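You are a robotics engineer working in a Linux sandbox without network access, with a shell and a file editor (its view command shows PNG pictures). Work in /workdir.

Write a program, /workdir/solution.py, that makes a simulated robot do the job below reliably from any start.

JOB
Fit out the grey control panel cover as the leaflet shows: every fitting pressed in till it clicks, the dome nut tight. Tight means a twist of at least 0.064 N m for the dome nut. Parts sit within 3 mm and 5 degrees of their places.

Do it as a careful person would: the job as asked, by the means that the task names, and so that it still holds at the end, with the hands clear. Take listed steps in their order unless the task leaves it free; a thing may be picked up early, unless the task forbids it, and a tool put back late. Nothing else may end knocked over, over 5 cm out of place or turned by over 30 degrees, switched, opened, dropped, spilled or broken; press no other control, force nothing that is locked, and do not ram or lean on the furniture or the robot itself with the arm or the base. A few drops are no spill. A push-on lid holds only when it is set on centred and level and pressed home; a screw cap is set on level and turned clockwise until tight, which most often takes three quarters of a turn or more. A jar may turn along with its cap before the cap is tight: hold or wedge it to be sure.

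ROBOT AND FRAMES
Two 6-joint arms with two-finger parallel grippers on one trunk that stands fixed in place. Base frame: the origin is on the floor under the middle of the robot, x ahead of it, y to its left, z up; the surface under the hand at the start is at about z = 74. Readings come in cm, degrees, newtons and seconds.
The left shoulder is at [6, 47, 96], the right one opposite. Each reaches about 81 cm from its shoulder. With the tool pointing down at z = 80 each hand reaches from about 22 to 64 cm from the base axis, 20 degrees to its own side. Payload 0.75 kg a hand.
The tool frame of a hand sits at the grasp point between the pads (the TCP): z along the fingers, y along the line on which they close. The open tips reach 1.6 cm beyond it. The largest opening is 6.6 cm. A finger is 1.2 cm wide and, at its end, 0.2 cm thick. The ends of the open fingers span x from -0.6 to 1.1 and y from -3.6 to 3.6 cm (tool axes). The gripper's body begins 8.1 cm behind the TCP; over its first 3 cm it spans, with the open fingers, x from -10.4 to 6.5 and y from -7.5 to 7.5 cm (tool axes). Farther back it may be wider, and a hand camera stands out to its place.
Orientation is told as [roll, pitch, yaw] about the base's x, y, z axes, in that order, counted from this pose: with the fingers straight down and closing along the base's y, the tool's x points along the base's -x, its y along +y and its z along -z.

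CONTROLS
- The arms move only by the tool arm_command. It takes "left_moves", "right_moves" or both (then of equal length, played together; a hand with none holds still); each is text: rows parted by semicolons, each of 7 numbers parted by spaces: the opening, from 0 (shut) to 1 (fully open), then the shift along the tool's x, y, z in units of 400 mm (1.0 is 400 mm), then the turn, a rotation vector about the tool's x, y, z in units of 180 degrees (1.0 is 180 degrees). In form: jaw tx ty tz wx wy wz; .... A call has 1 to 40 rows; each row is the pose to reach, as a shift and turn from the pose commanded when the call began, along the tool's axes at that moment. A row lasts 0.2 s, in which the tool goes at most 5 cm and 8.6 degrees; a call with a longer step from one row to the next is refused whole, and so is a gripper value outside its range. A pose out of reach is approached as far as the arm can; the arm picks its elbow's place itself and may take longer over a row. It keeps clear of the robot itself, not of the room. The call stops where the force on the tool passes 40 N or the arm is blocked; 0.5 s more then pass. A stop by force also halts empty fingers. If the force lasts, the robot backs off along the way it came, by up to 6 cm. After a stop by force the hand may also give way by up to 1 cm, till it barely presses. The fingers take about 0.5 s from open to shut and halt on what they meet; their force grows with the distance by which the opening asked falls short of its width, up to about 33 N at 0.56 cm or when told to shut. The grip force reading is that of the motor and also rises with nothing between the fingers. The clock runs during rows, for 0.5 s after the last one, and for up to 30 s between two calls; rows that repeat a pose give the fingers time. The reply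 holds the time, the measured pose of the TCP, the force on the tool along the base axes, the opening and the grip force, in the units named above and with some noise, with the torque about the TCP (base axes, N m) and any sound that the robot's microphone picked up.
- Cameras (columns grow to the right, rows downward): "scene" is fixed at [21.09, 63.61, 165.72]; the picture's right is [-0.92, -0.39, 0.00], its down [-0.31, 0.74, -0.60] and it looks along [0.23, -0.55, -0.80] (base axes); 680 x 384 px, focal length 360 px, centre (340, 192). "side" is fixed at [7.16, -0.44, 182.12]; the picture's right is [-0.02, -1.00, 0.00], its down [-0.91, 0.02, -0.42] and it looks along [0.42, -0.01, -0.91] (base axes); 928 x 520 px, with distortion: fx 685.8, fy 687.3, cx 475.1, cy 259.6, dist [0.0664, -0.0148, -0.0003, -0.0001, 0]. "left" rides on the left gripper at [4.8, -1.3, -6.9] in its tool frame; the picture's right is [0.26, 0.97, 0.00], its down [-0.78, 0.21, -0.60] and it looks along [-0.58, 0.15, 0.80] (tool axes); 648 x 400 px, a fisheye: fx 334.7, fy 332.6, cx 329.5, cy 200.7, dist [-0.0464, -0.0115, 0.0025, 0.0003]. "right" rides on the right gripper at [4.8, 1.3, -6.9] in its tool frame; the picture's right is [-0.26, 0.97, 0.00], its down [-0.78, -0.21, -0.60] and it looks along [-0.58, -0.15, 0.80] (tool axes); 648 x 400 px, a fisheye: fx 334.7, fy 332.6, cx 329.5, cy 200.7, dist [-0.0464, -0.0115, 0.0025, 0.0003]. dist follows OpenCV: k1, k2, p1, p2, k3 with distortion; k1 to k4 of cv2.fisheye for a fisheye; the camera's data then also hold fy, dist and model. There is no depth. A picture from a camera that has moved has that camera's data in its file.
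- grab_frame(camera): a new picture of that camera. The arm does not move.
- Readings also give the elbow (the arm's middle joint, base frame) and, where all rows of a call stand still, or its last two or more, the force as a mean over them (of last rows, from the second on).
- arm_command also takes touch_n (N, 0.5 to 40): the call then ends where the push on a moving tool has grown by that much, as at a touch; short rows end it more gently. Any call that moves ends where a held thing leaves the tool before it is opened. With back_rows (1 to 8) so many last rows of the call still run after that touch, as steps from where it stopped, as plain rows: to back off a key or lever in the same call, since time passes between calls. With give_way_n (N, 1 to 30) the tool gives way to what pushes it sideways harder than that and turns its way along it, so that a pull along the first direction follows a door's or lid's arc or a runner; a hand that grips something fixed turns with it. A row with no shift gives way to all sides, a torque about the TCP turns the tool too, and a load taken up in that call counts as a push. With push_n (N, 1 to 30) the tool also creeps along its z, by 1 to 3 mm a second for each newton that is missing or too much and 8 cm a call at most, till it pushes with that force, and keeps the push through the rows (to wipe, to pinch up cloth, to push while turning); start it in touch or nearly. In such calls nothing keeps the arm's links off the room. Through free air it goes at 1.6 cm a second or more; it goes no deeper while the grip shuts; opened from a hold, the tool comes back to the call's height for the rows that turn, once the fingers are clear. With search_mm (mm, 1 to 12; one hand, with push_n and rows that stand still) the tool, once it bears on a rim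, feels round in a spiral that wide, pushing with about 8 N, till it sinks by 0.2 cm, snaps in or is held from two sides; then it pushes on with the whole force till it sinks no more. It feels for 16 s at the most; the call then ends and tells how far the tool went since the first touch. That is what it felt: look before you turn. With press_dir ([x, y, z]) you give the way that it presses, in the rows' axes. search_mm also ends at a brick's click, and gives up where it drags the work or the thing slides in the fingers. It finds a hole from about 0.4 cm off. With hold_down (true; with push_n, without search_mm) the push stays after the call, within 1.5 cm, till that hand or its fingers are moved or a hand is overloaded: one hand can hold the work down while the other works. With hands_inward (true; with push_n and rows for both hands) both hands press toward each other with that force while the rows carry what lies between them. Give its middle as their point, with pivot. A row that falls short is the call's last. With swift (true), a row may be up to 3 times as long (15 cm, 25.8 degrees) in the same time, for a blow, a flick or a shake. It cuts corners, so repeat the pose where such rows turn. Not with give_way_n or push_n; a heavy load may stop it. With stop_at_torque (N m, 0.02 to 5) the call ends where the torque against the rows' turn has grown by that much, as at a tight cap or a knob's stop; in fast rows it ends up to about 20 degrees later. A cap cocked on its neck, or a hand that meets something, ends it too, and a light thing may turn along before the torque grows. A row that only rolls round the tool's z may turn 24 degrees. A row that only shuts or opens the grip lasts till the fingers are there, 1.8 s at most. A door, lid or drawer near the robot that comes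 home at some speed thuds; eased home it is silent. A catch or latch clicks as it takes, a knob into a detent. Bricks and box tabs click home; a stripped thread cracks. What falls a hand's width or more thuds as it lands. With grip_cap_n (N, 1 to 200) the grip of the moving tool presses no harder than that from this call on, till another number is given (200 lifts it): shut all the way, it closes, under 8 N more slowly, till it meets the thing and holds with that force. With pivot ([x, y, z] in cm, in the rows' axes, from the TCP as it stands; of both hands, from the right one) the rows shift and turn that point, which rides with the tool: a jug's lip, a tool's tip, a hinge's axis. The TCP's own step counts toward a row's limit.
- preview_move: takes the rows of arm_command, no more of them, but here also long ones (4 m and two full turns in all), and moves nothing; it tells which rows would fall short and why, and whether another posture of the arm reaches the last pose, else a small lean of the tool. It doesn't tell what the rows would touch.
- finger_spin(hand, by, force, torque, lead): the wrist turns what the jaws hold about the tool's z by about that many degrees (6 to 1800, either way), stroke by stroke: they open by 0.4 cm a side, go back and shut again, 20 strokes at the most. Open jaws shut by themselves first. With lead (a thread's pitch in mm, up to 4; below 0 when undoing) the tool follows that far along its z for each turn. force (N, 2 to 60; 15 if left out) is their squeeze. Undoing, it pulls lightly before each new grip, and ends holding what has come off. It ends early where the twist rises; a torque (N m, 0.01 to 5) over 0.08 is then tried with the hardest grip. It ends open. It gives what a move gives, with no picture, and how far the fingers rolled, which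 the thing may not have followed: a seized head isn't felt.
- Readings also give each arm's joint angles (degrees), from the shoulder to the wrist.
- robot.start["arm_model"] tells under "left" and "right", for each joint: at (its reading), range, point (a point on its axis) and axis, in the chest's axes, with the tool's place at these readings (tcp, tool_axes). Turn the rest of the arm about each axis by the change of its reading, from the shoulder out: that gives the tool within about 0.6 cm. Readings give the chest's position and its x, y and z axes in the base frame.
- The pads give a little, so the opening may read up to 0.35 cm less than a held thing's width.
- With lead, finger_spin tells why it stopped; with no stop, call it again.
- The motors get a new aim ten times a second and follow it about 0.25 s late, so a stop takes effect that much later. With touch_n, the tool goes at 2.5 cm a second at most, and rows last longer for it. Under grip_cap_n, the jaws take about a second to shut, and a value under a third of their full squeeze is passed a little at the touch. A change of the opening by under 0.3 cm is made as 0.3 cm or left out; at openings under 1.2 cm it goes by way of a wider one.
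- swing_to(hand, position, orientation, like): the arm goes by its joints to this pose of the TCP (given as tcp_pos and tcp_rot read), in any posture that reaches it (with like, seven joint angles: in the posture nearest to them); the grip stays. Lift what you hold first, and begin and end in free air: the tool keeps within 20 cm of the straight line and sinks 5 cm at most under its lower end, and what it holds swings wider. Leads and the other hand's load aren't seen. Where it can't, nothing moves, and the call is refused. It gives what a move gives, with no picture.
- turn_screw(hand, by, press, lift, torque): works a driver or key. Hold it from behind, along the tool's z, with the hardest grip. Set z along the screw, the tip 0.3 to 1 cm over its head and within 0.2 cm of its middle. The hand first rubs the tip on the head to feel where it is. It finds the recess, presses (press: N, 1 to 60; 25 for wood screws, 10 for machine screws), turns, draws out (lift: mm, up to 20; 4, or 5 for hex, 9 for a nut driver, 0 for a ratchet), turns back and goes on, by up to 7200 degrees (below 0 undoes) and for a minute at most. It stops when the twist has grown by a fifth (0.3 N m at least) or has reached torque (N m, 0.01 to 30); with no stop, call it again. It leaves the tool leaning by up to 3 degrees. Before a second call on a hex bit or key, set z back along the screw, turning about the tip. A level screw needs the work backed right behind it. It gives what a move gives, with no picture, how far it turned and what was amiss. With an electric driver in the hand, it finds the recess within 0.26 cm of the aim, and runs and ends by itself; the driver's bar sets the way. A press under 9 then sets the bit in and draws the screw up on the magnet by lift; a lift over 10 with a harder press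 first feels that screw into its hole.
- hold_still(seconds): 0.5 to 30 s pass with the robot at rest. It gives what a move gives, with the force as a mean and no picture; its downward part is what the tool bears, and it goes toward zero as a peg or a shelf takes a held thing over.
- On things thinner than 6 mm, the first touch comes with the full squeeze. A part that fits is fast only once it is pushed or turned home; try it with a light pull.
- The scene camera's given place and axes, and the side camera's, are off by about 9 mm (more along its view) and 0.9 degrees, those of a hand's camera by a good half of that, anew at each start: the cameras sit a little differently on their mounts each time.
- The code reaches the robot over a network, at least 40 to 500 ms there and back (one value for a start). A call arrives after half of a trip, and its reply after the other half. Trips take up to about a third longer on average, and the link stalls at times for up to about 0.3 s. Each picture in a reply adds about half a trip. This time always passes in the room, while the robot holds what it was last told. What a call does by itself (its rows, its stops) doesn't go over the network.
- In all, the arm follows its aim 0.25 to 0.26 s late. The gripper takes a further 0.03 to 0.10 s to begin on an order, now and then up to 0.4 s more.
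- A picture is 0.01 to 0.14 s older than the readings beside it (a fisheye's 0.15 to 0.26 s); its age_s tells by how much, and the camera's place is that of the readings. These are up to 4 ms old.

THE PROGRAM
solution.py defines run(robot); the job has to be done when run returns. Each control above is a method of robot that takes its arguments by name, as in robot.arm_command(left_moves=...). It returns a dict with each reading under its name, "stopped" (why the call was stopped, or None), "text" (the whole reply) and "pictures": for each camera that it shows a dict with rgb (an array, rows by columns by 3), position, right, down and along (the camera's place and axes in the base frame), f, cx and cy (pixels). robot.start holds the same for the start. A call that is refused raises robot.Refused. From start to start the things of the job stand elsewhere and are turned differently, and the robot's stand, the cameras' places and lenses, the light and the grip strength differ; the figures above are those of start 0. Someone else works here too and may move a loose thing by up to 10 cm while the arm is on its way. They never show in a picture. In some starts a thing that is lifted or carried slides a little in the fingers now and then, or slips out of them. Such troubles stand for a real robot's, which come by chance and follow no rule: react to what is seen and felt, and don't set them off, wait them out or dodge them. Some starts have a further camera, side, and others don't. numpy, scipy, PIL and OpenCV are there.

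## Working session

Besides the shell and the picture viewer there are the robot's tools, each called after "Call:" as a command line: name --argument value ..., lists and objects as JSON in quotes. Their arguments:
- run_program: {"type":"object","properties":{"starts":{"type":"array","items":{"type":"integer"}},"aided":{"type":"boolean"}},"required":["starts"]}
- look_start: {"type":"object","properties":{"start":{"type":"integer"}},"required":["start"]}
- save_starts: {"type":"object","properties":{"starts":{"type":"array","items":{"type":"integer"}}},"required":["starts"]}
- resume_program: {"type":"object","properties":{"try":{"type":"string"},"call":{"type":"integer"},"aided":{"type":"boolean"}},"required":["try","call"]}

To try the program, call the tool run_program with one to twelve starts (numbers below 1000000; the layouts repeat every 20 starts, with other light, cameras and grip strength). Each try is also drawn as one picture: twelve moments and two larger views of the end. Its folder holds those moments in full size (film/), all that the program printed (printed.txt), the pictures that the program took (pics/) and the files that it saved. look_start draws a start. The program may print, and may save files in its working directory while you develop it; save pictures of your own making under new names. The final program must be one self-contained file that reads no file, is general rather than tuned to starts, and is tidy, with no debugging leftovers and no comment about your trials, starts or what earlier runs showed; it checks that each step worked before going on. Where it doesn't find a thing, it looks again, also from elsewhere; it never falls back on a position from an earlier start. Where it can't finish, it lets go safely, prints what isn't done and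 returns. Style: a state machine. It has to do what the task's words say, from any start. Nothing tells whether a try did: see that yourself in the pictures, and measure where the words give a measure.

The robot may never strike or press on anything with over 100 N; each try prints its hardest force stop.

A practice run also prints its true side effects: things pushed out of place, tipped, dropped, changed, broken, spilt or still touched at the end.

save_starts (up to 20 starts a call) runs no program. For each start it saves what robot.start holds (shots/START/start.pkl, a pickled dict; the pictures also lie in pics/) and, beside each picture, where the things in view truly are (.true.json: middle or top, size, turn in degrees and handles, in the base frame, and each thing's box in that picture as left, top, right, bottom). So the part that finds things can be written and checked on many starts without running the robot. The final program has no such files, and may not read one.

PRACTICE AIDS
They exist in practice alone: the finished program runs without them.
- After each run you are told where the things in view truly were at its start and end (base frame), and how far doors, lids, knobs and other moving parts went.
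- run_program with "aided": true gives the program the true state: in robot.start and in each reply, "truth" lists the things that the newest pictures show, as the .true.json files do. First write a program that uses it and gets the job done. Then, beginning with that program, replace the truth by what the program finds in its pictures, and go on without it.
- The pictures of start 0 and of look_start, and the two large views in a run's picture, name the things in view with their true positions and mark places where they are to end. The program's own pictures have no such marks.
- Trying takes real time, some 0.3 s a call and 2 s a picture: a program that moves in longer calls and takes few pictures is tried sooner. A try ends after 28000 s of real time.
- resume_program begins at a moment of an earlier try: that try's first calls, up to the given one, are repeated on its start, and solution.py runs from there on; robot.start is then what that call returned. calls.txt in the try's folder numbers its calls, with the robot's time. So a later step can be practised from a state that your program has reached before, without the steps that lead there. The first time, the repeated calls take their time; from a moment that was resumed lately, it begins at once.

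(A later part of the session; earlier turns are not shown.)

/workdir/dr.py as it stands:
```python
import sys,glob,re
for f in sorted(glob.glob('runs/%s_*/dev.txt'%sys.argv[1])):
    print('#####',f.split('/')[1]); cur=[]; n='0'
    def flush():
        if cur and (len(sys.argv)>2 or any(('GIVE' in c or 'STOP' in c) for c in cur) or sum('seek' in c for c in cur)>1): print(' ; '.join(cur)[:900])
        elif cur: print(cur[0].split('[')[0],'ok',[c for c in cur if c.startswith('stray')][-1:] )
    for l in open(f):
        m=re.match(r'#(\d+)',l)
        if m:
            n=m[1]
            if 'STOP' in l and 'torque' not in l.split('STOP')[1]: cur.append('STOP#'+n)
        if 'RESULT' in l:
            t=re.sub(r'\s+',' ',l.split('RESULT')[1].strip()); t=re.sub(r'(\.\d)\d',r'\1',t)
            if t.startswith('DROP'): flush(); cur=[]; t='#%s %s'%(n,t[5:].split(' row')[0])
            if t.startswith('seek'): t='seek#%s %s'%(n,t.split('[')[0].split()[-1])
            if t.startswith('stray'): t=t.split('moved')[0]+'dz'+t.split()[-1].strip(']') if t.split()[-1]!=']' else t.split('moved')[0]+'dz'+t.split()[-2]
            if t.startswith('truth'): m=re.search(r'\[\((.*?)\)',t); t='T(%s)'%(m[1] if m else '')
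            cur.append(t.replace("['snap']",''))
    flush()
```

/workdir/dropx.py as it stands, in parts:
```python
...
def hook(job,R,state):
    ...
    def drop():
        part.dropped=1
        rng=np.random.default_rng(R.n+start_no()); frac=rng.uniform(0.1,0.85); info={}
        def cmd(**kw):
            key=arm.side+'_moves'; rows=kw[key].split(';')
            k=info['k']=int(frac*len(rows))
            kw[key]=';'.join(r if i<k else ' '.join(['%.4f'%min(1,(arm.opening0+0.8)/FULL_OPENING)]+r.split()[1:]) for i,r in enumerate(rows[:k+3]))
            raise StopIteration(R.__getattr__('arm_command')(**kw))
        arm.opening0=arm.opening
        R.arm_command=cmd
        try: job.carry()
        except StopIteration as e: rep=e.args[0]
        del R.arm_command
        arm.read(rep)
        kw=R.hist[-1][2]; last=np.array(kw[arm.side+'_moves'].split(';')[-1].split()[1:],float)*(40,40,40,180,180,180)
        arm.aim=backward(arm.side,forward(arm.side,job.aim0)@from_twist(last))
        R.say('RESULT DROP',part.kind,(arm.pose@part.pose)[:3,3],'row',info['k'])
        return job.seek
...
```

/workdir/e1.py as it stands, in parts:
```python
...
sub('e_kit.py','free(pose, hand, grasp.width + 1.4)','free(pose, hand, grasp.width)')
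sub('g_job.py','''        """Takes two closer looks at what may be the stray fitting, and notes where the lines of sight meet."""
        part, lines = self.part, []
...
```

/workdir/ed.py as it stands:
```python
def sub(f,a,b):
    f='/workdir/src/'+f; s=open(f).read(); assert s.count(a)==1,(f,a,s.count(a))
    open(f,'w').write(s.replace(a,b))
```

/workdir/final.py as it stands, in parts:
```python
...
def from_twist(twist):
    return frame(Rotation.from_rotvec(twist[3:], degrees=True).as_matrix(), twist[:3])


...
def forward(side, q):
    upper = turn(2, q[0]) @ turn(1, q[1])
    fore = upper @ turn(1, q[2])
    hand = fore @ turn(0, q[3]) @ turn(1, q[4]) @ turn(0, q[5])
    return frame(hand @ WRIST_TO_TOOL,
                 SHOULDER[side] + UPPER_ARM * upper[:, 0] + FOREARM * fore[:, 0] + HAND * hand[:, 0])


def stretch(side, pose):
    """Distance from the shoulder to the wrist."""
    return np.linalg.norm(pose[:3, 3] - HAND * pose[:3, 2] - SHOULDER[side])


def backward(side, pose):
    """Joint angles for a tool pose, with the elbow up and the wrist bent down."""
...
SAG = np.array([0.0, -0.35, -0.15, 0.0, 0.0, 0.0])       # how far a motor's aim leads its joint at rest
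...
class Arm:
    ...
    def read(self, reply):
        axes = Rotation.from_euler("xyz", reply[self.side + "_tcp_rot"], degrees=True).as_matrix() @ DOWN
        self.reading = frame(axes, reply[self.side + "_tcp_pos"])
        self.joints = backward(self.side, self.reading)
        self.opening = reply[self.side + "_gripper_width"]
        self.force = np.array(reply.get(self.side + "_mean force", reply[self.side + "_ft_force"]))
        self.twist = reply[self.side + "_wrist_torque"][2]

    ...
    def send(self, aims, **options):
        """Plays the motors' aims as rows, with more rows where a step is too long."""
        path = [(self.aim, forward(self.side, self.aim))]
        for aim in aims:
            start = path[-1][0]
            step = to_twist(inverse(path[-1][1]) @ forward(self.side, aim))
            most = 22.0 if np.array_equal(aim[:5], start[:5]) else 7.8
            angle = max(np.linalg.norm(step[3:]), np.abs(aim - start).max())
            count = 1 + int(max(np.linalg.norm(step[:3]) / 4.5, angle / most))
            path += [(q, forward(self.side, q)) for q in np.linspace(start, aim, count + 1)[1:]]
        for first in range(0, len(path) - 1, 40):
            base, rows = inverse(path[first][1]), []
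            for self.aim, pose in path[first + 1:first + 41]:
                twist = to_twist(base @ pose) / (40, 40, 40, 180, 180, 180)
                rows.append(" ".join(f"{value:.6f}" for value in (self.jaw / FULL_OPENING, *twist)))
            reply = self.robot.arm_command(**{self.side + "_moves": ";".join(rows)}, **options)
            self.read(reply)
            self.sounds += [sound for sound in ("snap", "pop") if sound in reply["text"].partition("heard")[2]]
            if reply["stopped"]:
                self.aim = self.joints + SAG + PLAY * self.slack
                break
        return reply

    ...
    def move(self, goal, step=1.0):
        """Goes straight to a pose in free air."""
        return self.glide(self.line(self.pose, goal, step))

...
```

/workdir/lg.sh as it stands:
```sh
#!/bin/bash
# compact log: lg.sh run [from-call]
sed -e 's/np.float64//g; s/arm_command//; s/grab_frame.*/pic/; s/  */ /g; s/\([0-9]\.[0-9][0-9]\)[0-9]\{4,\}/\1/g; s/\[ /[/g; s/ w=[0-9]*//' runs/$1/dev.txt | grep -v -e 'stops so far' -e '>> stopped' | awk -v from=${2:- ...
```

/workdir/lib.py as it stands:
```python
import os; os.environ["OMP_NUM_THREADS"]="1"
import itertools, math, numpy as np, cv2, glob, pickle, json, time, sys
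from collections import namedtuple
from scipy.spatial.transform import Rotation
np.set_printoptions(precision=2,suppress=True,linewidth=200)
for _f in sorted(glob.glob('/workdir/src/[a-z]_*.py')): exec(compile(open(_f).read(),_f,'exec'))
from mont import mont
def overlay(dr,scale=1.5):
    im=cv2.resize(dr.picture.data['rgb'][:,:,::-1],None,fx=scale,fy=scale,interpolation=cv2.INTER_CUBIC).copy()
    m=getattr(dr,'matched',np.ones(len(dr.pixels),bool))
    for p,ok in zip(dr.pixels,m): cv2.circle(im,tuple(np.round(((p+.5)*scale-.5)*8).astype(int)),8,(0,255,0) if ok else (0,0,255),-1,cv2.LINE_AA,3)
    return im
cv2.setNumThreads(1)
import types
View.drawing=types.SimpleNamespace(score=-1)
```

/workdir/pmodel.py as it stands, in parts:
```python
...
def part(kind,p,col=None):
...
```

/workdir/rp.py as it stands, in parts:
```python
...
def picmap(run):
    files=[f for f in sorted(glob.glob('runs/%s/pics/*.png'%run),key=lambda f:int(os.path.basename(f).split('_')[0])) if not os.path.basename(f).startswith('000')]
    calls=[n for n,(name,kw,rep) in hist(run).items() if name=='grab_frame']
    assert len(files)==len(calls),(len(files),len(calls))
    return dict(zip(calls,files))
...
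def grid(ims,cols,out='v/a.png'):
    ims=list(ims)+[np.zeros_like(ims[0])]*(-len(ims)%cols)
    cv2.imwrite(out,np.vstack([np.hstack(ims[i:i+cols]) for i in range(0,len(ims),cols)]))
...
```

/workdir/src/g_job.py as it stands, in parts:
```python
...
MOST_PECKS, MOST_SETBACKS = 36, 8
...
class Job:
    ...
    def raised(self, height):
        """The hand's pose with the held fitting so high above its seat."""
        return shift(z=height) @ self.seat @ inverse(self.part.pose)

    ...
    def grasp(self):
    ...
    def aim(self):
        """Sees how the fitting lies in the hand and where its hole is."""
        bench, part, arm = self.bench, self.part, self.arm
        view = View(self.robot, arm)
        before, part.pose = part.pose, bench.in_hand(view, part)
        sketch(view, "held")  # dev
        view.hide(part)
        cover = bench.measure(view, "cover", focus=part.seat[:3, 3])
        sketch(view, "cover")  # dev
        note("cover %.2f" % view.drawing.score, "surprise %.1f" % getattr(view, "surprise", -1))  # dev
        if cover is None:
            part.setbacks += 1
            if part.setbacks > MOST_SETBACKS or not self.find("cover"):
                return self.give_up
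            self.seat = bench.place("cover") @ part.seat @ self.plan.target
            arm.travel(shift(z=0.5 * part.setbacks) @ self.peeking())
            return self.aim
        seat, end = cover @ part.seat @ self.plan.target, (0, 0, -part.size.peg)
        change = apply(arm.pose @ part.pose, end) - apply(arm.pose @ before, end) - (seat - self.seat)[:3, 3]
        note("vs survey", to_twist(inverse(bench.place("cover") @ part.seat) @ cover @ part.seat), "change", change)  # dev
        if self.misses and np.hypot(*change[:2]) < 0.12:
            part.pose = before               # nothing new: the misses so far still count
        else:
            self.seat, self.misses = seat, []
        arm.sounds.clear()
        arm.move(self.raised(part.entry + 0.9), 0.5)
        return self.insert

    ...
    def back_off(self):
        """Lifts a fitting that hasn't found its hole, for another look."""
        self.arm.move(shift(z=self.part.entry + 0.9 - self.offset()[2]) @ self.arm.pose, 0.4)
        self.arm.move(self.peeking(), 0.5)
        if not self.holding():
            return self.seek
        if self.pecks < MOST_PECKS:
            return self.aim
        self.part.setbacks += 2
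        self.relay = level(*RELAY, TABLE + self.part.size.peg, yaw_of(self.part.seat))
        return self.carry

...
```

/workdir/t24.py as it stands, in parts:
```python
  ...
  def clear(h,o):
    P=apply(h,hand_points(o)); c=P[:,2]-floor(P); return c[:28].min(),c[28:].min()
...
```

```bash
cd /workdir; python3 - <<'EOF'
from ed import sub
sub('d_arms.py','''            if reply["stopped"]:
                self.aim = ''','''            if reply["stopped"] or "out of reach" in reply["text"]:      # the rest of the rows did not run
                self.aim = ''')
sub('g_job.py','''        if self.pecks < MOST_PECKS:
            return self.aim
        self.part.setbacks += 2
''','''        return self.aim if self.pecks < MOST_PECKS else self.set_aside

    def set_aside(self):
        """Takes a fitting that won't go in as it is held to the table, for a new grasp."""
        self.part.setbacks += 2
''')
sub('g_job.py','''        arm.sounds.clear()
        arm.move(self.raised(part.entry + 0.9), 0.5)
''','''        if stretch(arm.side, self.raised(0.0)) > 60.1:
            return self.set_aside
        arm.sounds.clear()
        arm.move(self.raised(part.entry + 0.9), 0.5)
''')
s=open('dropx.py').read()
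s=s.replace('''        arm.aim=backward(arm.side,forward(arm.side,job.aim0)@from_twist(last))
''','''        arm.aim=arm.joints+SAG if rep['stopped'] else backward(arm.side,forward(arm.side,job.aim0)@from_twist(last))
''').replace("rng.uniform(0.1,0.85)","rng.uniform(0.12,0.5)")
open('dropx.py','w').write(s)
EOF
cp dropx.py solution.py; python3 build.py final.py; python3 plt.py | tail -5 | cut -c1-200
```

```text
1872 lines
15 riv:r7/25/x27 gri:r14/30/x42 key:r9/20/x41 bez:l10/-25/x61 win>0:r24/-5/x53 win:l20/35/x33
16 riv:r7/25/x33 gri:r14/30/x49 key:r9/20/x47 bez:l9/25/x56 win>0:r24/-5/x59 win:l20/35/x33
17 gri:r14/35/x57 key>30:r8/-5/x55 bez:l10/25/x45 DRAGr8 win>0:r24/5/x62 win:l20/35/x33
18 riv:r8/25/x28 gri>45:r23/-5/x47 gri:r16/30/x25 key>30:r8/-5/x35 bez:l9/25/x51 win>0:r24/5/x54 win:l20/35/x33
19 riv:r7/25/x29 gri:r14/30/x44 key:r9/20/x42 bez:l9/25/x56 win>0:r24/-5/x54 win:l20/35/x33
```

Call:
run_program --starts '[125,129,131,136]' --aided true

```text
start 125: the program ran to its end; ended at 1775 s after 881 calls; force stops 0; side effects: none; picture: runs/033_start125/film.png
truly, at the start (base frame, cm): stop collar middle [41.7, -37.7, 76.2], turned -109.0 degrees; display bezel middle [54.0, 42.9, 76.2], turned -86.0 degrees; vent grille middle [54.7, 32.5, 76.2], turned -86.0 degrees; vent grille middle [53.2, -28.7, 76.2], turned -109.0 degrees; lamp lens middle [47.1, -25.0, 76.4], turned -109.0 degrees; lamp lens middle [47.8, 30.5, 76.4], turned -86.0 degrees; lamp lens middle [47.4, 36.0, 76.4], turned -86.0 degrees; push key middle [42.5, 31.1, 76.2], turned -86.0 degrees; push key middle [41.7, -24.3, 76.2], turned -109.0 degrees; rubber grommet middle [47.0, 43.0, 76.2], turned -86.0 degrees; rubber grommet middle [45.1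, -30.7, 76.2], turned -109.0 degrees; cable gland middle [41.6, 37.6, 76.5], turned -86.0 degrees; push rivet middle [37.5, 30.3, 76.0], turned -86.0 degrees; push rivet middle [37.0, 35.2, 76.0], turned -86.0 degrees; push rivet middle [37.2, -22.2, 76.0], turned -109.0 degrees; push rivet middle [35.6, -26.9, 76.0], turned -109.0 degrees
truly, at the end (base frame, cm): stop collar middle [48.0, -3.9, 79.2], turned -98.0 degrees; display bezel middle [58.6, 5.1, 79.2], turned -90.0 degrees; vent grille middle [58.6, 14.6, 79.2], turned -90.0 degrees; vent grille middle [60.8, -16.3, 75.6], turned -176.0 degrees; lamp lens middle [52.6, 9.6, 79.4], turned -63.0 degrees; lamp lens middle [52.6, 5.1, 79.4], turned -107.0 degrees; lamp lens middle [52.6, 0.6, 79.4], turned -136.0 degrees; push key middle [47.0, 7.7, 79.2], turned -90.0 degrees; push key middle [47.0, 2.5, 79.2], turned 90.0 degrees; rubber grommet middle [53.2, 18.6, 79.3], turned 111.0 degrees; rubber grommet middle [53.2, -8.4, 79.3], turned -75.0 degrees; cable gland middle [48.0, 14.1, 79.5], turned -89.0 degrees; push rivet middle [61.0, 19.9, 79.1], turned -92.0 degrees; push rivet middle [45.4, 19.9, 79.1], turned 47.0 degrees; push rivet middle [31.8, 15.7, 75.1], turned -153.0 degrees; push rivet middle [45.4, -9.7, 79.1], turned -98.0 degrees
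All fittings are in and the dome nut is tight.

start 129: the program ran to its end; ended at 2836 s after 1216 calls; force stops 0; side effects: none; picture: runs/033_start129/film.png
truly, at the start (base frame, cm): stop collar middle [56.6, -40.3, 76.2], turned -84.0 degrees; display bezel middle [51.3, 49.9, 76.2], turned -61.0 degrees; vent grille middle [56.3, 40.7, 76.2], turned -61.0 degrees; vent grille middle [63.4, -27.4, 76.2], turned -84.0 degrees; lamp lens middle [56.2, -26.6, 76.4], turned -84.0 degrees; lamp lens middle [50.9, 36.0, 76.4], turned -61.0 degrees; lamp lens middle [48.3, 40.9, 76.4], turned -61.0 degrees; push key middle [45.8, 34.4, 76.2], turned -61.0 degrees; push key middle [51.1, -28.1, 76.2], turned -84.0 degrees; rubber grommet middle [44.9, 47.0, 76.2], turned -61.0 degrees; rubber grommet middle [56.8, -32.5, 76.2], turned -84.0 degrees; cable gland middle [42.3, 39.9, 76.5], turned -61.0 degrees; push rivet middle [41.6, 31.5, 76.0], turned -61.0 degrees; push rivet middle [39.1, 35.8, 76.0], turned -61.0 degrees; push rivet middle [46.0, -28.1, 76.0], turned -84.0 degrees; push rivet middle [46.5, -33.1, 76.0], turned -84.0 degrees
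truly, at the end (base frame, cm): stop collar middle [48.1, -3.9, 79.2], turned -78.0 degrees; display bezel middle [58.7, 5.1, 79.2], turned -90.0 degrees; vent grille middle [58.7, 14.6, 79.2], turned -90.0 degrees; vent grille middle [36.8, 4.4, 75.0], turned -95.0 degrees; lamp lens middle [59.7, -34.7, 77.3], turned -19.0 degrees; lamp lens middle [49.3, 43.1, 77.2], turned 53.0 degrees; lamp lens middle [52.7, 0.6, 79.4], turned 109.0 degrees; push key middle [47.1, 7.7, 79.2], turned -89.0 degrees; push key middle [47.1, 2.5, 79.2], turned -90.0 degrees; rubber grommet middle [53.3, 18.6, 79.3], turned -127.0 degrees; rubber grommet middle [53.3, -8.4, 79.3], turned -72.0 degrees; cable gland middle [48.1, 14.1, 79.5], turned -89.0 degrees; push rivet middle [61.1, 19.9, 79.1], turned -62.0 degrees; push rivet middle [45.5, 19.9, 79.1], turned 91.0 degrees; push rivet middle [61.1, -9.7, 79.1], turned -59.0 degrees; push rivet middle [45.5, -9.7, 79.1], turned -67.0 degrees
All fittings are in and the dome nut is tight.

start 131: the program ran to its end; ended at 2662 s after 1217 calls; force stops 1, the hardest at 41 N; side effects: none; picture: runs/033_start131/film.png
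truly, at the start (base frame, cm): stop collar middle [44.0, -35.3, 76.2], turned -96.0 degrees; display bezel middle [56.0, 44.4, 76.2], turned -106.0 degrees; vent grille middle [53.1, 34.3, 76.2], turned -106.0 degrees; vent grille middle [53.2, -24.0, 76.2], turned -96.0 degrees; lamp lens middle [46.4, -21.8, 76.4], turned -96.0 degrees; lamp lens middle [46.0, 34.7, 76.4], turned -106.0 degrees; lamp lens middle [47.5, 40.0, 76.4], turned -106.0 degrees; push key middle [41.2, 37.2, 76.2], turned -106.0 degrees; push key middle [41.0, -22.3, 76.2], turned -96.0 degrees; rubber grommet middle [49.4, 46.8, 76.2], turned -106.0 degrees; rubber grommet middle [45.8, -27.8, 76.2], turned -96.0 degrees; cable gland middle [42.6, 43.5, 76.5], turned -106.0 degrees; push rivet middle [36.2, 38.1, 76.0], turned -106.0 degrees; push rivet middle [37.4, 42.9, 76.0], turned -106.0 degrees; push rivet middle [36.1, -21.3, 76.0], turned -96.0 degrees; push rivet middle [35.6, -26.3, 76.0], turned -96.0 degrees
truly, at the end (base frame, cm): stop collar middle [48.1, -4.0, 79.2], turned -92.0 degrees; display bezel middle [58.7, 5.0, 79.2], turned -90.0 degrees; vent grille middle [58.7, 14.5, 79.2], turned -90.0 degrees; vent grille middle [58.7, -4.5, 79.2], turned -90.0 degrees; lamp lens middle [47.0, -16.2, 75.0], turned -81.0 degrees; lamp lens middle [52.7, 5.0, 79.4], turned -125.0 degrees; lamp lens middle [52.7, 0.5, 79.4], turned 69.0 degrees; push key middle [47.1, 7.6, 79.2], turned -90.0 degrees; push key middle [47.1, 2.4, 79.2], turned -90.0 degrees; rubber grommet middle [53.3, 18.5, 79.3], turned -145.0 degrees; rubber grommet middle [53.3, -8.5, 79.3], turned 42.0 degrees; cable gland middle [29.0, 50.4, 75.5], turned -55.0 degrees; push rivet middle [61.1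, 19.8, 79.1], turned 27.0 degrees; push rivet middle [45.5, 19.8, 79.1], turned 21.0 degrees; push rivet middle [45.5, -9.8, 79.1], turned 28.0 degrees; push rivet middle [32.3, -27.0, 75.1], turned -38.0 degrees
All fittings are in and the dome nut is tight.

start 136: the program ran to its end; ended at 3097 s after 1386 calls; force stops 0; side effects: none; picture: runs/033_start136/film.png
truly, at the start (base frame, cm): stop collar middle [50.2, -35.6, 76.2], turned -92.0 degrees; display bezel middle [63.3, 46.4, 76.2], turned -100.0 degrees; vent grille middle [61.4, 36.0, 76.2], turned -100.0 degrees; vent grille middle [58.5, -23.7, 76.2], turned -92.0 degrees; lamp lens middle [51.6, -22.0, 76.4], turned -92.0 degrees; lamp lens middle [54.3, 35.8, 76.4], turned -100.0 degrees; lamp lens middle [55.2, 41.2, 76.4], turned -100.0 degrees; push key middle [49.2, 37.7, 76.2], turned -100.0 degrees; push key middle [46.2, -22.8, 76.2], turned -92.0 degrees; rubber grommet middle [56.5, 48.1, 76.2], turned -100.0 degrees; rubber grommet middle [51.4, -28.0, 76.2], turned -92.0 degrees; cable gland middle [50.0, 44.2, 76.5], turned -100.0 degrees; push rivet middle [44.2, 38.1, 76.0], turned -100.0 degrees; push rivet middle [44.9, 43.1, 76.0], turned -100.0 degrees; push rivet middle [41.3, -22.2, 76.0], turned -92.0 degrees; push rivet middle [41.1, -27.2, 76.0], turned -92.0 degrees
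truly, at the end (base frame, cm): stop collar middle [48.2, -4.0, 79.2], turned -71.0 degrees; display bezel middle [58.8, 5.0, 79.2], turned -90.0 degrees; vent grille middle [58.7, 14.5, 79.2], turned -90.0 degrees; vent grille middle [58.8, -4.5, 79.2], turned -90.0 degrees; lamp lens middle [52.8, 9.5, 79.4], turned -38.0 degrees; lamp lens middle [52.8, 5.0, 79.4], turned -140.0 degrees; lamp lens middle [52.8, 0.5, 79.4], turned -175.0 degrees; push key middle [47.1, 7.6, 79.2], turned 90.0 degrees; push key middle [47.2, 2.4, 79.2], turned -90.0 degrees; rubber grommet middle [53.3, 18.5, 79.3], turned -140.0 degrees; rubber grommet middle [53.4, -8.5, 79.3], turned -72.0 degrees; cable gland middle [49.7, 47.9, 77.5], turned 49.0 degrees; push rivet middle [61.1, 19.8, 79.1], turned 104.0 degrees; push rivet middle [45.5, 19.8, 79.1], turned -132.0 degrees; push rivet middle [61.2, -9.8, 79.1], turned 125.0 degrees; push rivet middle [45.6, -9.8, 79.1], turned 52.0 degrees
All fittings are in and the dome nut is tight.
```

```bash
cd /workdir; sed -i "s/t=t.split('moved')\[0\]+'dz'.*$/t=t.split('moved')[0]/" dr.py; python3 dr.py 033 | grep -v " ok " | cut -c1-520; python3 dr.py 033 | grep -c " ok "
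```

```text
##### 033_start125
#127 rivet [ 40.9 -18.9 85.7] ; seek#128 hand ; stray [ 38.3 -18.2 75.0] tilt 90 score 0.7  ; T(0.9, [39.3, -18.2, 74.8], 92) ; STOP#150 ; seek#151 hand ; T(4.6, [31.8, 15.7, 75.1], 180) ; GIVE UP rivet None 0.0
#206 grille [ 57.4 -14.9 85.6] ; seek#207 hand ; T(10.7, [60.8, -16.3, 75.6], 32) ; GIVE UP grille None 0.0
#706 stop button [ 35.6 -33.5 85.2] ; seek#707 hand ; T() ; GIVE UP stop button None 6.6
##### 033_start129
#201 grille [ 62.8 -27.7 83.2] ; seek#202 hand ; stray [ 62.8 -27.6 76.5] tilt 8 score 0.8  ; T(0.6, [63.3, -27.4, 76.2], 0) ; GIVE UP grille table 6.5
#522 yellow lamp [51.7 33.2 85.7] ; seek#523 hand ; stray [44.4 46.9 77.0] tilt 150 score 0.7  ; T(6.1, [49.3, 43.1, 77.2], 96) ; seek#541 table ; stray [44.6 46.6 76.7] tilt 179 score 0.7  ; T(5.9, [49.3, 43.1, 77.2], 96) ; GIVE UP yellow lamp table 0.0
#561 red lamp [ 55.5 -26.8 84.8] ; seek#562 hand ; stray [ 55.8 -32.8 76.9 ] tilt 149 score 0.7  ; T(5.4, [61.1, -34.4, 77.2], 96) ; seek#582 table ; stray [ 56.0 -32.6 77.1] tilt 151 score 0.7  ; T(5.3, [61.1, -34.4, 77.2], 96) ; seek#602 table ; stray [ 55.8 -32.9 76.9] tilt 148 score 0.7  ; T(5.4, [61.1, -34.4, 77.2], 96) ; seek#620 table ; stray [ 56.0 -32.6 77.1] tilt 151 score 0.7  ; T(5.3, [61.1, -34.4, 77.2], 96) ; seek#638 table ; stray [ 56.0 -32.6 77.0] tilt 151 score 0.7  ; T(5.3, [61.1, -34.4, 77.2], 9
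#993 window [ 62.2 -37.9 85.7] ; seek#994 hand ; stray [ 62.2 -39.0 76.1] tilt 1 score 0.9  ; T() ; window False 1 [] ; pushed window False ; inspect 0.1 [0.1 0.1 0.0 0.1 0.2 0.1] ; seek#1049 cover ; T() ; GIVE UP window None 0.0
##### 033_start131
#140 rivet [ 38.8 -18.9 85.5] ; seek#141 hand ; stray [ 48.3 -13.2 77.0] tilt 90 score 0.5  ; T() ; GIVE UP rivet table 0.0
#160 rivet [ 36.2 -24.9 85.7] ; seek#161 hand ; stray [ 31.8 -25.4 75.2] tilt 153 score 0.7  ; T(0.4, [31.8, -25.8, 75.1], 180) ; STOP#176 ; seek#177 hand ; stray [ 29.1 -26.0 75.0] tilt 179 score 0.6  ; T(0.3, [29.2, -26.3, 75.1], 180) ; rivet True 3 
#509 red lamp [38.4 -2.8 85.3] ; seek#510 hand ; stray [ 46.7 -15.7 75.0] tilt 89 score 0.6  ; T(0.5, [47.0, -16.2, 75.0], 96) ; STOP#530 ; seek#536 table ; stray [ 45.7 -27.0 77.1] tilt 151 score 0.7  ; T(11.2, [47.0, -16.2, 75.0], 96) ; seek#554 table ; stray [ 45.7 -27.0 77.1] tilt 151 score 0.7  ; T(11.2, [47.0, -16.2, 75.0], 96) ; seek#572 table ; stray [ 45.7 -27.0 77.1] tilt 151 score 0.7  ; T(11.2, [47.0, -16.2, 75.0], 96) ; seek#590 table ; stray [ 46.7 -26.4 77.1] tilt 151 score 0.7  ; T(10.5, [47.0, -16.
#774 gland [42.8 43. 85.6] ; seek#775 hand ; T(18.7, [29.0, 50.4, 75.5], 180) ; GIVE UP gland None 0.0
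#1047 nut [41.7 50.3 85.3] ; seek#1048 hand ; stray [41.9 50.3 76.2] tilt 1 score 0.8  ; T() ; seek#1078 cover ; stray [47.6 14.8 79.2] tilt 0 score 0.8  ; T() ; seek#1109 cover ; stray [47.6 14.6 79.2] tilt 0 score 0.8  ; T() ; seek#1140 cover ; stray [47.6 14.5 79.2] tilt 0 score 0.8  ; T() ; seek#1170 cover ; stray [47.2 14.5 79.2] tilt 0 score 0.8  ; T() ; GIVE UP nut cover 1.4
##### 033_start136
#428 green lamp [54.7 41.6 85.4] ; seek#429 hand ; stray [50.9 42.9 77.4] tilt 2 score 0.6  ; T(0.7, [51.5, 42.6, 77.6], 166) ; seek#590 table ; stray [30.7 0.0 75.0] tilt 95 score 0.9  ; T(0.2, [30.7, 0.5, 75.0], 96) ; green lamp False 2 [] ; pushed green lamp True
#823 gland [50.9 37.3 85.4] ; seek#824 hand ; T(13.9, [49.0, 48.7, 77.6], 123) ; GIVE UP gland None 0.0
#931 stop button [ 44.2 -32.6 85.0] ; seek#932 hand ; stray [ 42.2 -34.8 77.1] tilt 50 score 0.9  ; T() ; seek#1027 table ; T() ; GIVE UP stop button None 0.0
#1070 window [ 48.5 -11.2 85.1] ; seek#1071 hand ; stray [ 55.2 -23.1 77.6] tilt 2 score 0.9  ; T() ; window False 1 [] ; pushed window False ; inspect 0.8 [ -0.0 -0.2 0.8 -10.8 0.2 0.9 ] ; window False 1 [] ; pushed window True ; seek#1143 left ; stray [47.7 52.0 76.1] tilt 1 score 0.8  ; T()
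#1158 nut [52.6 31.5 85.4] ; seek#1159 hand ; stray [52.2 40.2 76.1] tilt 1 score 0.8  ; T() ; seek#1189 cover ; stray [47.6 14.6 79.2] tilt 1 score 0.8  ; T() ; seek#1219 cover ; stray [47.8 14.7 79.2] tilt 0 score 0.8  ; T() ; seek#1249 cover ; stray [47.6 14.2 79.2] tilt 1 score 0.8  ; T() ; seek#1279 cover ; stray [47.5 14.4 79.2] tilt 1 score 0.8  ; T() ; seek#1309 cover ; stray [47.6 14.3 79.2] tilt 1 score 0.8  ; T() ; seek#1339 cover ; stray [47.6 14.4 79.2] tilt 1 score 0.9  ; T() ; GIVE UP nut cover 1.4
59
```

```bash
cd /workdir; W=150 ./lg.sh 033_start129 215 250 | grep -e PLAN -e RESULT -e "==" -e stood -e part | head -24; ls runs/033_start129/ov | awk -F_ '$1>520 && $1<545 || $1>992 && $1<1012 || $1>1045 && $1<1056' | tr '\n' ' '; echo; ls runs/033_start125/ov | awk -F_ '$1>149 && $1<165 || $1>205 && $1<222 || $1>705 && $1<720' | tr '\n' ' '; echo;  ls runs/033_start136/ov | awk -F_ '$1>822 && $1<836 || $1>1015 && $1<1035' | tr '\n' ' '
```

```text
 part 0.57 off [-0.11 -0.23 0. 0.05 -0.04 -0.52]
 == grasp
 == carry
 == aim
 == insert
 == insert
 == insert
 == insert
 == insert
 == insert
 == back_off
 == aim
 == insert
 == insert
 == insert
 == insert
 == insert
 == insert
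 == back_off
 == aim
 == insert
 == insert
 == insert
 == insert
1000_near.jpg 1003_attitude.jpg 1003_near.jpg 1006_part.jpg 1011_held.jpg 1048_seated.jpg 1052_far.jpg 1055_far.jpg 526_far.jpg 529_near.jpg 532_attitude.jpg 532_near.jpg 535_part.jpg 544_far.jpg 997_far.jpg 
154_far.jpg 157_far.jpg 160_far.jpg 163_far.jpg 210_far.jpg 213_near.jpg 216_near.jpg 219_far.jpg 710_far.jpg 713_far.jpg 716_far.jpg 719_far.jpg 
1017_held.jpg 1026_part.jpg 1030_far.jpg 1033_near.jpg 827_far.jpg 830_far.jpg 833_far.jpg 
```

```bash
cd /workdir; cat > sh2.py <<'EOF'
from rp import *
# sh2.py run:call ... : raw pictures of those calls
ims=[]
for a in sys.argv[1:]:
    run,n=a.split(':'); 
    if n[-1].isdigit(): im=cv2.imread(picmap(run)[int(n)])
    else: im=cv2.imread('runs/%s/ov/%s.jpg'%(run,n))
    im=cv2.resize(im,(486,300),interpolation=cv2.INTER_AREA); cv2.putText(im,a[-16:],(2,14),0,0.5,(255,255,255)); ims.append(im)
grid(ims,3)
EOF
W=170 ./lg.sh 033_start129 203 330 | grep -e PLAN -e RESULT  -e stood -e "held" -e peck | awk 'NR<9 || !/peck/' | head -30; python3 sh2.py 033_start129:1003_attitude 033_start129:1048_seated 033_start125:710 033_start125:210_far 033_start125:216_near 033_start125:154 033_start136:827 033_start136:1026_part 033_start129:532_attitude
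```

```text
 RESULT stray [62.83 -27.61 76.56] tilt 8 score 0.89 moved [-0.12 0. 0.36]
 RESULT truth choose [62.83 -27.61 76.56] [(0.6, [63.3, -27.4, 76.2], 0)]
 PLAN grille right 14.9 Grasp(heading=0, lean=40, tip=(0, 0, 0.52), width=5.6, cost=0.84) 1.4
 held 0.62 [0.02 -0. -0.01 -0.15 -3.01 0.29]
 held 0.72 [0.06 -0.01 -0.2 -0.74 -7.51 0.47]
 peck [0. 0.] landed [0.1 0.22 1.13 1.34 0.21 -0.31] depth -0.13 Fz 9
 peck [0. 0.] landed [0.01 0.16 1.05 1.2 0.11 -0.23] depth -0.05 Fz 9
 peck [0. -0.02] landed [0.06 0.1 0.98 1.2 -0.01 -0.53] depth 0.02 Fz 12
 held 0.70 [0.03 -0. -0.1 -0.08 -1.42 0.03]
 held 0.72 [0.08 -0.01 -0.21 -0.4 -2.31 -0.06]
 held 0.72 [0.04 -0. -0.09 -0.09 -1.02 0.02]
 held 0.74 [0.08 -0.01 -0.18 -0.36 -1.39 -0.11]
 held 0.72 [0.05 -0. -0.09 -0.11 -0.55 0.08]
 held 0.71 [0.09 -0.01 -0.15 -0.28 -0.21 -0.03]
 held 0.72 [0.05 -0. -0.09 -0.07 -0.48 0. ]
 held 0.72 [0.11 -0.01 -0.18 -0.28 0.12 -0.15]
 held 0.72 [0.07 -0. -0.1 -0.02 -0.51 -0.08]
 held 0.72 [0.13 -0. -0.21 -0.26 -0.26 -0.26]
 held 0.73 [-0. -0. -0.04 -0.06 -1.54 -0. ]
 held 0.75 [0.01 0. -0.06 -0.2 -1.68 -0.08]
 stood [0.04 -0.16 7.15 -0.24 1.11 0.08]
 PLAN grille None inf None -0.5
 RESULT GIVE UP grille table 6.59
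 PLAN grommet right 1.1 Grasp(heading=0, lean=-15, tip=(0, 0, 0.32), width=2.7, cost=0.0) 1.4
 RESULT DROP grommet [55.97 -32.77 85.37] row 4
 RESULT seek grommet hand [55.97 -32.77 85.37]
 RESULT stray [56.26 -32.95 76.21] tilt 0 score 0.97 moved [-0.04 -0.01 0.01]
 RESULT truth choose [56.26 -32.95 76.26] [(0.7, [56.9, -32.6, 76.2], 0)]
 PLAN grommet right 1.2 Grasp(heading=0, lean=-15, tip=(0, 0, 0.32), width=2.7, cost=0.0) 1.4
 held 0.47 [0.04 0. 0.02 -0.01 1.25 0. ]
```

View /workdir/v/a.png

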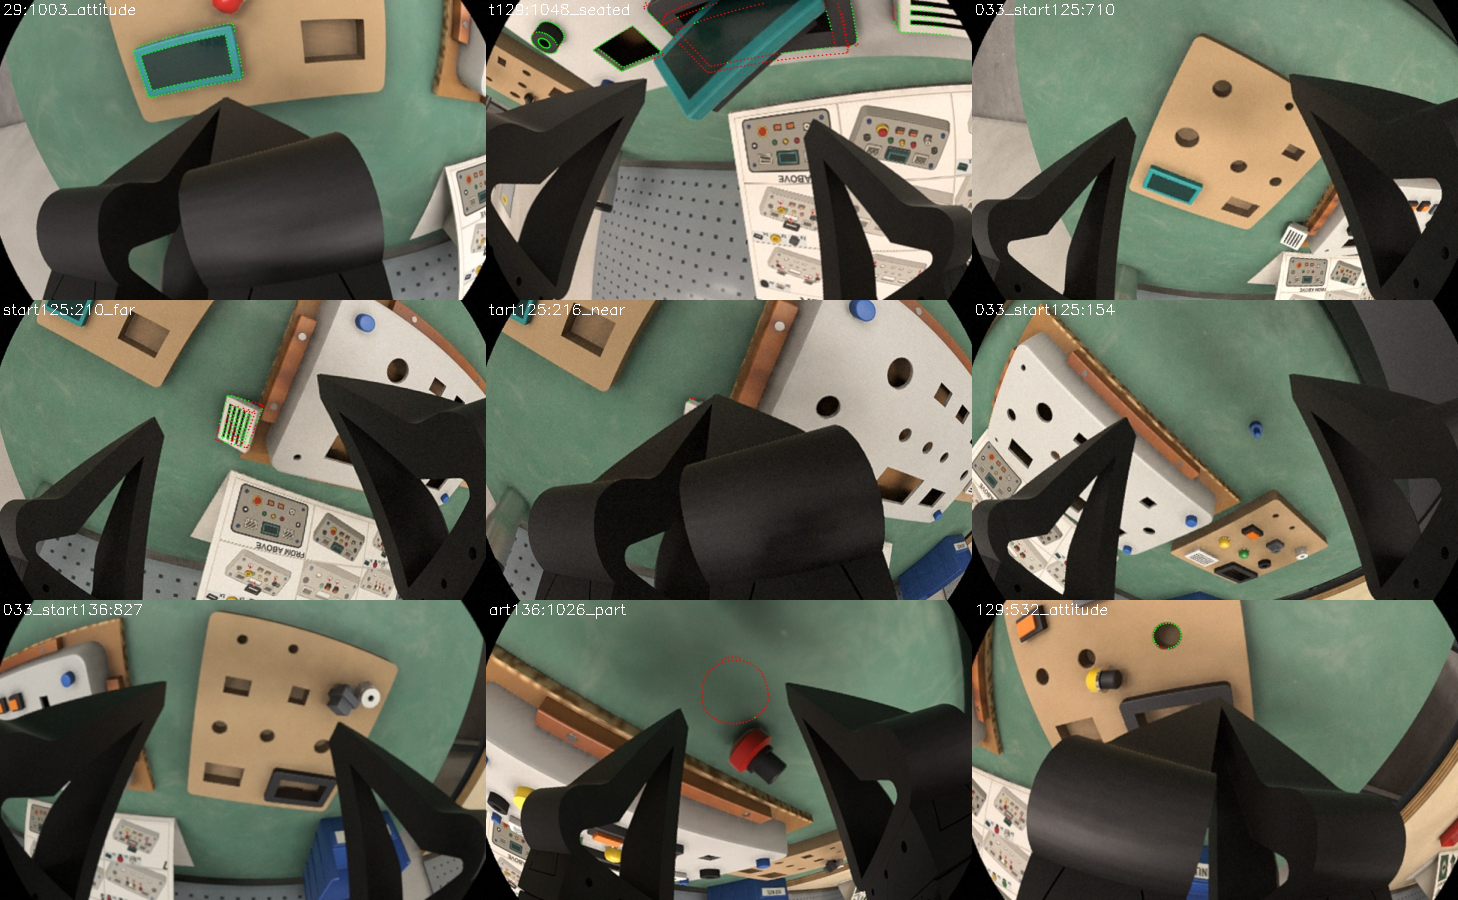

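```bash
cd /workdir; W=150 ./lg.sh 033_start129 1003 1050 | grep -v -e pic -e "rows 1 " | awk '/^#/{print $1,$3,$5,$6,$7,$8,$9,$10,$11,$12; next}1' | head -90; cat t19.py
```

```text
 spot [62.27 -39.07 76.05] 1 0.53 0.89 1.15
 spot [62.25 -39.05 76.19] 0 0.66 0.99 1.32
 attitudes 1:0.99(-0.1) 0:0.99(-0.1) 1:0.99(-0.1) 1:0.99(-0.1)
 RESULT stray [62.26 -39.08 76.18] tilt 1 score 0.99 moved [0.01 -0.03 -0.02]
 RESULT truth choose [62.25 -39.08 75.85] []
 == choose
 PLAN window right 23.2 Grasp(heading=90, lean=5, tip=(0, 0, 0.24), width=4.2, cost=0.0) relay 1.4
 == approach
#1004 r 30 p[63.03, -39.16, 80.05] F[3.93, 0.26, 3.6] w5.63
 part 0.97 off [-0.06 0.01 -0.02 0.01 -0.01 0.25]
 miss [0.13 0.04 0.12 0.17 -0.21 -0.46]
#1007 r 3 p[62.88, -39.19, 78.11] F[3.1, 0.4, 3.1] w5.63
 down [-0.03 0.01 -0.08]
 == grasp
#1008 {'grip_cap_n': r rows 2 p[62.82, -39.26, 78.01] F[-6.79, -0.92,
 opening 4.09 for 4.2
 slip [0.06 0.1 -0.18 -0.09 0.01 0.08]
 == carry
#1009 r 38 p[33.27, 3.29, 79.22] F[-4.14, -6.01, 15.12] w4.09
 == stand
 held 0.97 [-0.05 -0.01 0.06 -0.11 0.36 0.04]
#1012 r 3 p[33.63, 3.83, 79.2] F[-7.0, -9.9, 20.9] w4.09
#1013 r 18 p[33.82, 4.11, 79.13] F[-2.8, -2.5, 29.8] w4.09
 stood [0.64 0.95 1.86 2.61 -1.57 0.26]
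#1014 r 2 p[33.83, 4.14, 79.18] F[-1.8, -1.0, 9.2] w4.09
#1015 r 2 p[33.69, 3.93, 78.49] F[0.06, 1.07, 4.33] w5.49
#1016 r 3 p[33.59, 3.48, 78.71] F[4.0, 6.5, -6.6] w5.49
 == choose
 PLAN window left 18.5 Grasp(heading=270, lean=35, tip=(0, 1.3, 0.48), width=4.2, cost=0.56) 1.4
#1017 r 40 p[40.73, -35.73, 91.33] F[1.6, 1.2, 4.7] w5.49
#1018 r 2 p[40.7, -35.74, 91.16] F[-0.02, 0.35, 2.73] w5.49
 == approach
#1019 l 34 p[33.85, 6.61, 78.58] F[-1.23, 2.01, 3.76] w5.56
 part 0.33 off [-1.1 -0.58 0. 0. -0. -5.12]
 miss [0.83 0.91 -0.04 0.61 -0.18 4.85]
#1022 l 6 p[33.31, 5.63, 78.87] F[-3.7, 2.8, 3.7] w5.56
 part 0.37 off [-1.07 0.08 0. 0. -0. -4.52]
 miss [0.24 -0.84 0.3 -0.56 -0.61 -0.9 ]
#1025 l 4 p[33.04, 6.48, 78.78] F[6.7, -7.3, -7.6] w5.56
 part 0.37 off [-1.06 0.58 0. -0. 0. -4.44]
 miss [0.01 -0.45 0.22 -0.18 -0. -0.13]
#1028 l 2 p[33.06, 7.09, 77.89] F[1.0, -0.3, 3.5] w5.56
#1029 l 3 p[33.42, 6.71, 77.28] F[-3.4, 5.8, 9.6] w5.53
#1030 l 2 p[33.38, 6.72, 77.25] F[5.3, -5.6, 7.8] w5.60
#1031 l 2 p[33.34, 6.75, 77.25] F[5.4, -5.5, 8.4] w5.60
 down [0.32 -0.24 0.39]
 == grasp
#1032 {'grip_cap_n': l rows 2 p[33.38, 6.86, 77.39] F[2.06, -0.8,
 opening 2.66 for 4.2
 slip [-0.39 0.36 0.37 -0.3 -0.6 1.21]
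 == carry
#1033 l 27 p[58.11, 8.68, 84.16] F[-1.49, 1.14, 2.97] w2.29
 == aim
 held 0.30 [0.24 0.04 -0.02 -0.23 2.48 0.24]
 held 0.27 [0.24 0.1 0.04 -1.68 -7.28 1.69]
 cover 0.84 surprise 1.3
 vs survey [-0. -0.03 0.1 -0.18 0.01 -0.16] change [-0.02 0.05 -0.1 ]
#1036 l 6 p[58.36, 7.11, 84.54] F[-16.8, 9.0, 1.3] w2.29
 == insert
#1037 l 14 p[58.47, 7.77, 82.1] F[-3.2, 0.5, 2.6] w2.29
 peck [0. 0.] landed [0.02 0.76 -0.33 1.77 0.35 0.39] depth 1.68 Fz 3
 == press
#1038 l 6 p[58.35, 7.79, 81.98] F[22.3, -12.8, -5.2] w2.29
 home [-0.09 0.73 -0.4 0.54 0.11 0.11] [22.3 -12.8 -5.2]
 == release
#1039 l 2 p[58.32, 7.79, 81.98] F[14.9, -6.7, 1.4] w2.29
#1040 l 2 p[58.31, 7.88, 81.9] F[10.47, -5.53, 0.43] w3.29
#1041 l 3 p[58.25, 7.94, 83.59] F[1.3, -1.7, -5.5] w3.29
 RESULT window False 1 []
 == push
 PUSH left 4.8 Grasp(heading=140, lean=-35, tip=array([0.38, -0.32, 0.99]), width=1.6, cost=0.0)
#1042 l 34 p[59.25, 5.46, 84.87] F[10.49, -5.37, 8.23] w1.55
#1043 l 3 p[59.39, 5.37, 84.84] F[-11.0, 13.1, 11.9] w1.51
 above [1.18 0.72 1.86]
#1044 l 13 p[59.49, 5.39, 84.74] F[-4.6, 9.1, 17.6] w1.51
 on [1.29 0.74 1.77] [-4.6 9.1 17.6]
#1045 l 5 p[58.48, 4.6, 85.68] F[4.0, -2.8, -6.0] w1.58
 RESULT pushed window False
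 == inspect
#1046 l 2 p[58.45, 4.28, 86.4] F[7.28, -4.94, -2.97] w6.61
 RESULT inspect 0.19 [0.16 0.18 0.07 0.18 0.29 0.19]
 == seek
 RESULT seek window cover [58.06 4.62 80.21]
#1050 l 16 p[48.86, 11.4, 92.82] F[18.91, -16.07, 1.35] w6.61
from rp import *
import lib
NAME={'rivet':'push rivet','grille':'vent grille','grommet':'rubber grommet','key':'push key','gland':'cable gland','bezel':'display bezel','collar':'stop collar'}
def cases():
    for s in (121,126,132):
        run='030_start%d'%s; h=hist(run); prev=h[14][2].get('truth') ; 
        for n,f in states(run,'dropped'):
            m=next(k for k in range(n+1,n+8) if h[k][0]=='grab_frame')
            yield run,n,m,f
ims=[]
sel=sys.argv[1:]
for i,(run,n,m,f) in enumerate(cases()):
    if sel and str(i) not in sel: continue
    lib.note=lambda *a:None
    j=load(f); p=j.part; b=j.bench; last=j.arm.pose@p.pose; h=hist(run)
    v=view_at(run,j,m); p.carrier=None
    for c in (j.arm.side,'cover'): b.measure(v,c)
    if sel: lib.note=lambda *a:print('   ',*a) if float(a[-1].split()[-1])>0.45 else None
    if 0: lib.note=lambda *a:print('   ',*a)
    t0=time.time(); pose=b.spot(v,p,last,22); dt=time.time()-t0
    name=NAME.get(p.kind,'lamp lens' if 'lamp' in p.kind else '')
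    T=[x for x in h[m][2]['truth'] if x['name']==name]
    if pose is not None:
        c=apply(pose,(0,0,(p.size.height-p.size.peg)/2))
        t=min(T,key=lambda x:math.dist(x['centre'],c)) if T else None
        print(i,p.kind,c,'%.0f'%tilt_of(pose),'' if t is None else 'err %s tilt %d'%(c-t['centre'],t['tilt']),'%.1fs'%dt)
        b.loose(v,p,pose); q=v.picture.project(apply(inverse(v.camera),c)); im=crop(overlay(v.drawing,2),*(q*2),160,130,1)
    else:
        print(i,p.kind,'NONE',last[:2,3],[(x['centre'],x['tilt']) for x in T if math.dist(x['centre'][:2],last[:2,3])<22]); im=cv2.resize(v.picture.data['rgb'][:,:,::-1],(160,130))
    ims.append(cv2.putText(im.copy(),str(i),(2,12),0,0.45,(255,255,255)))
grid(ims,10)
```

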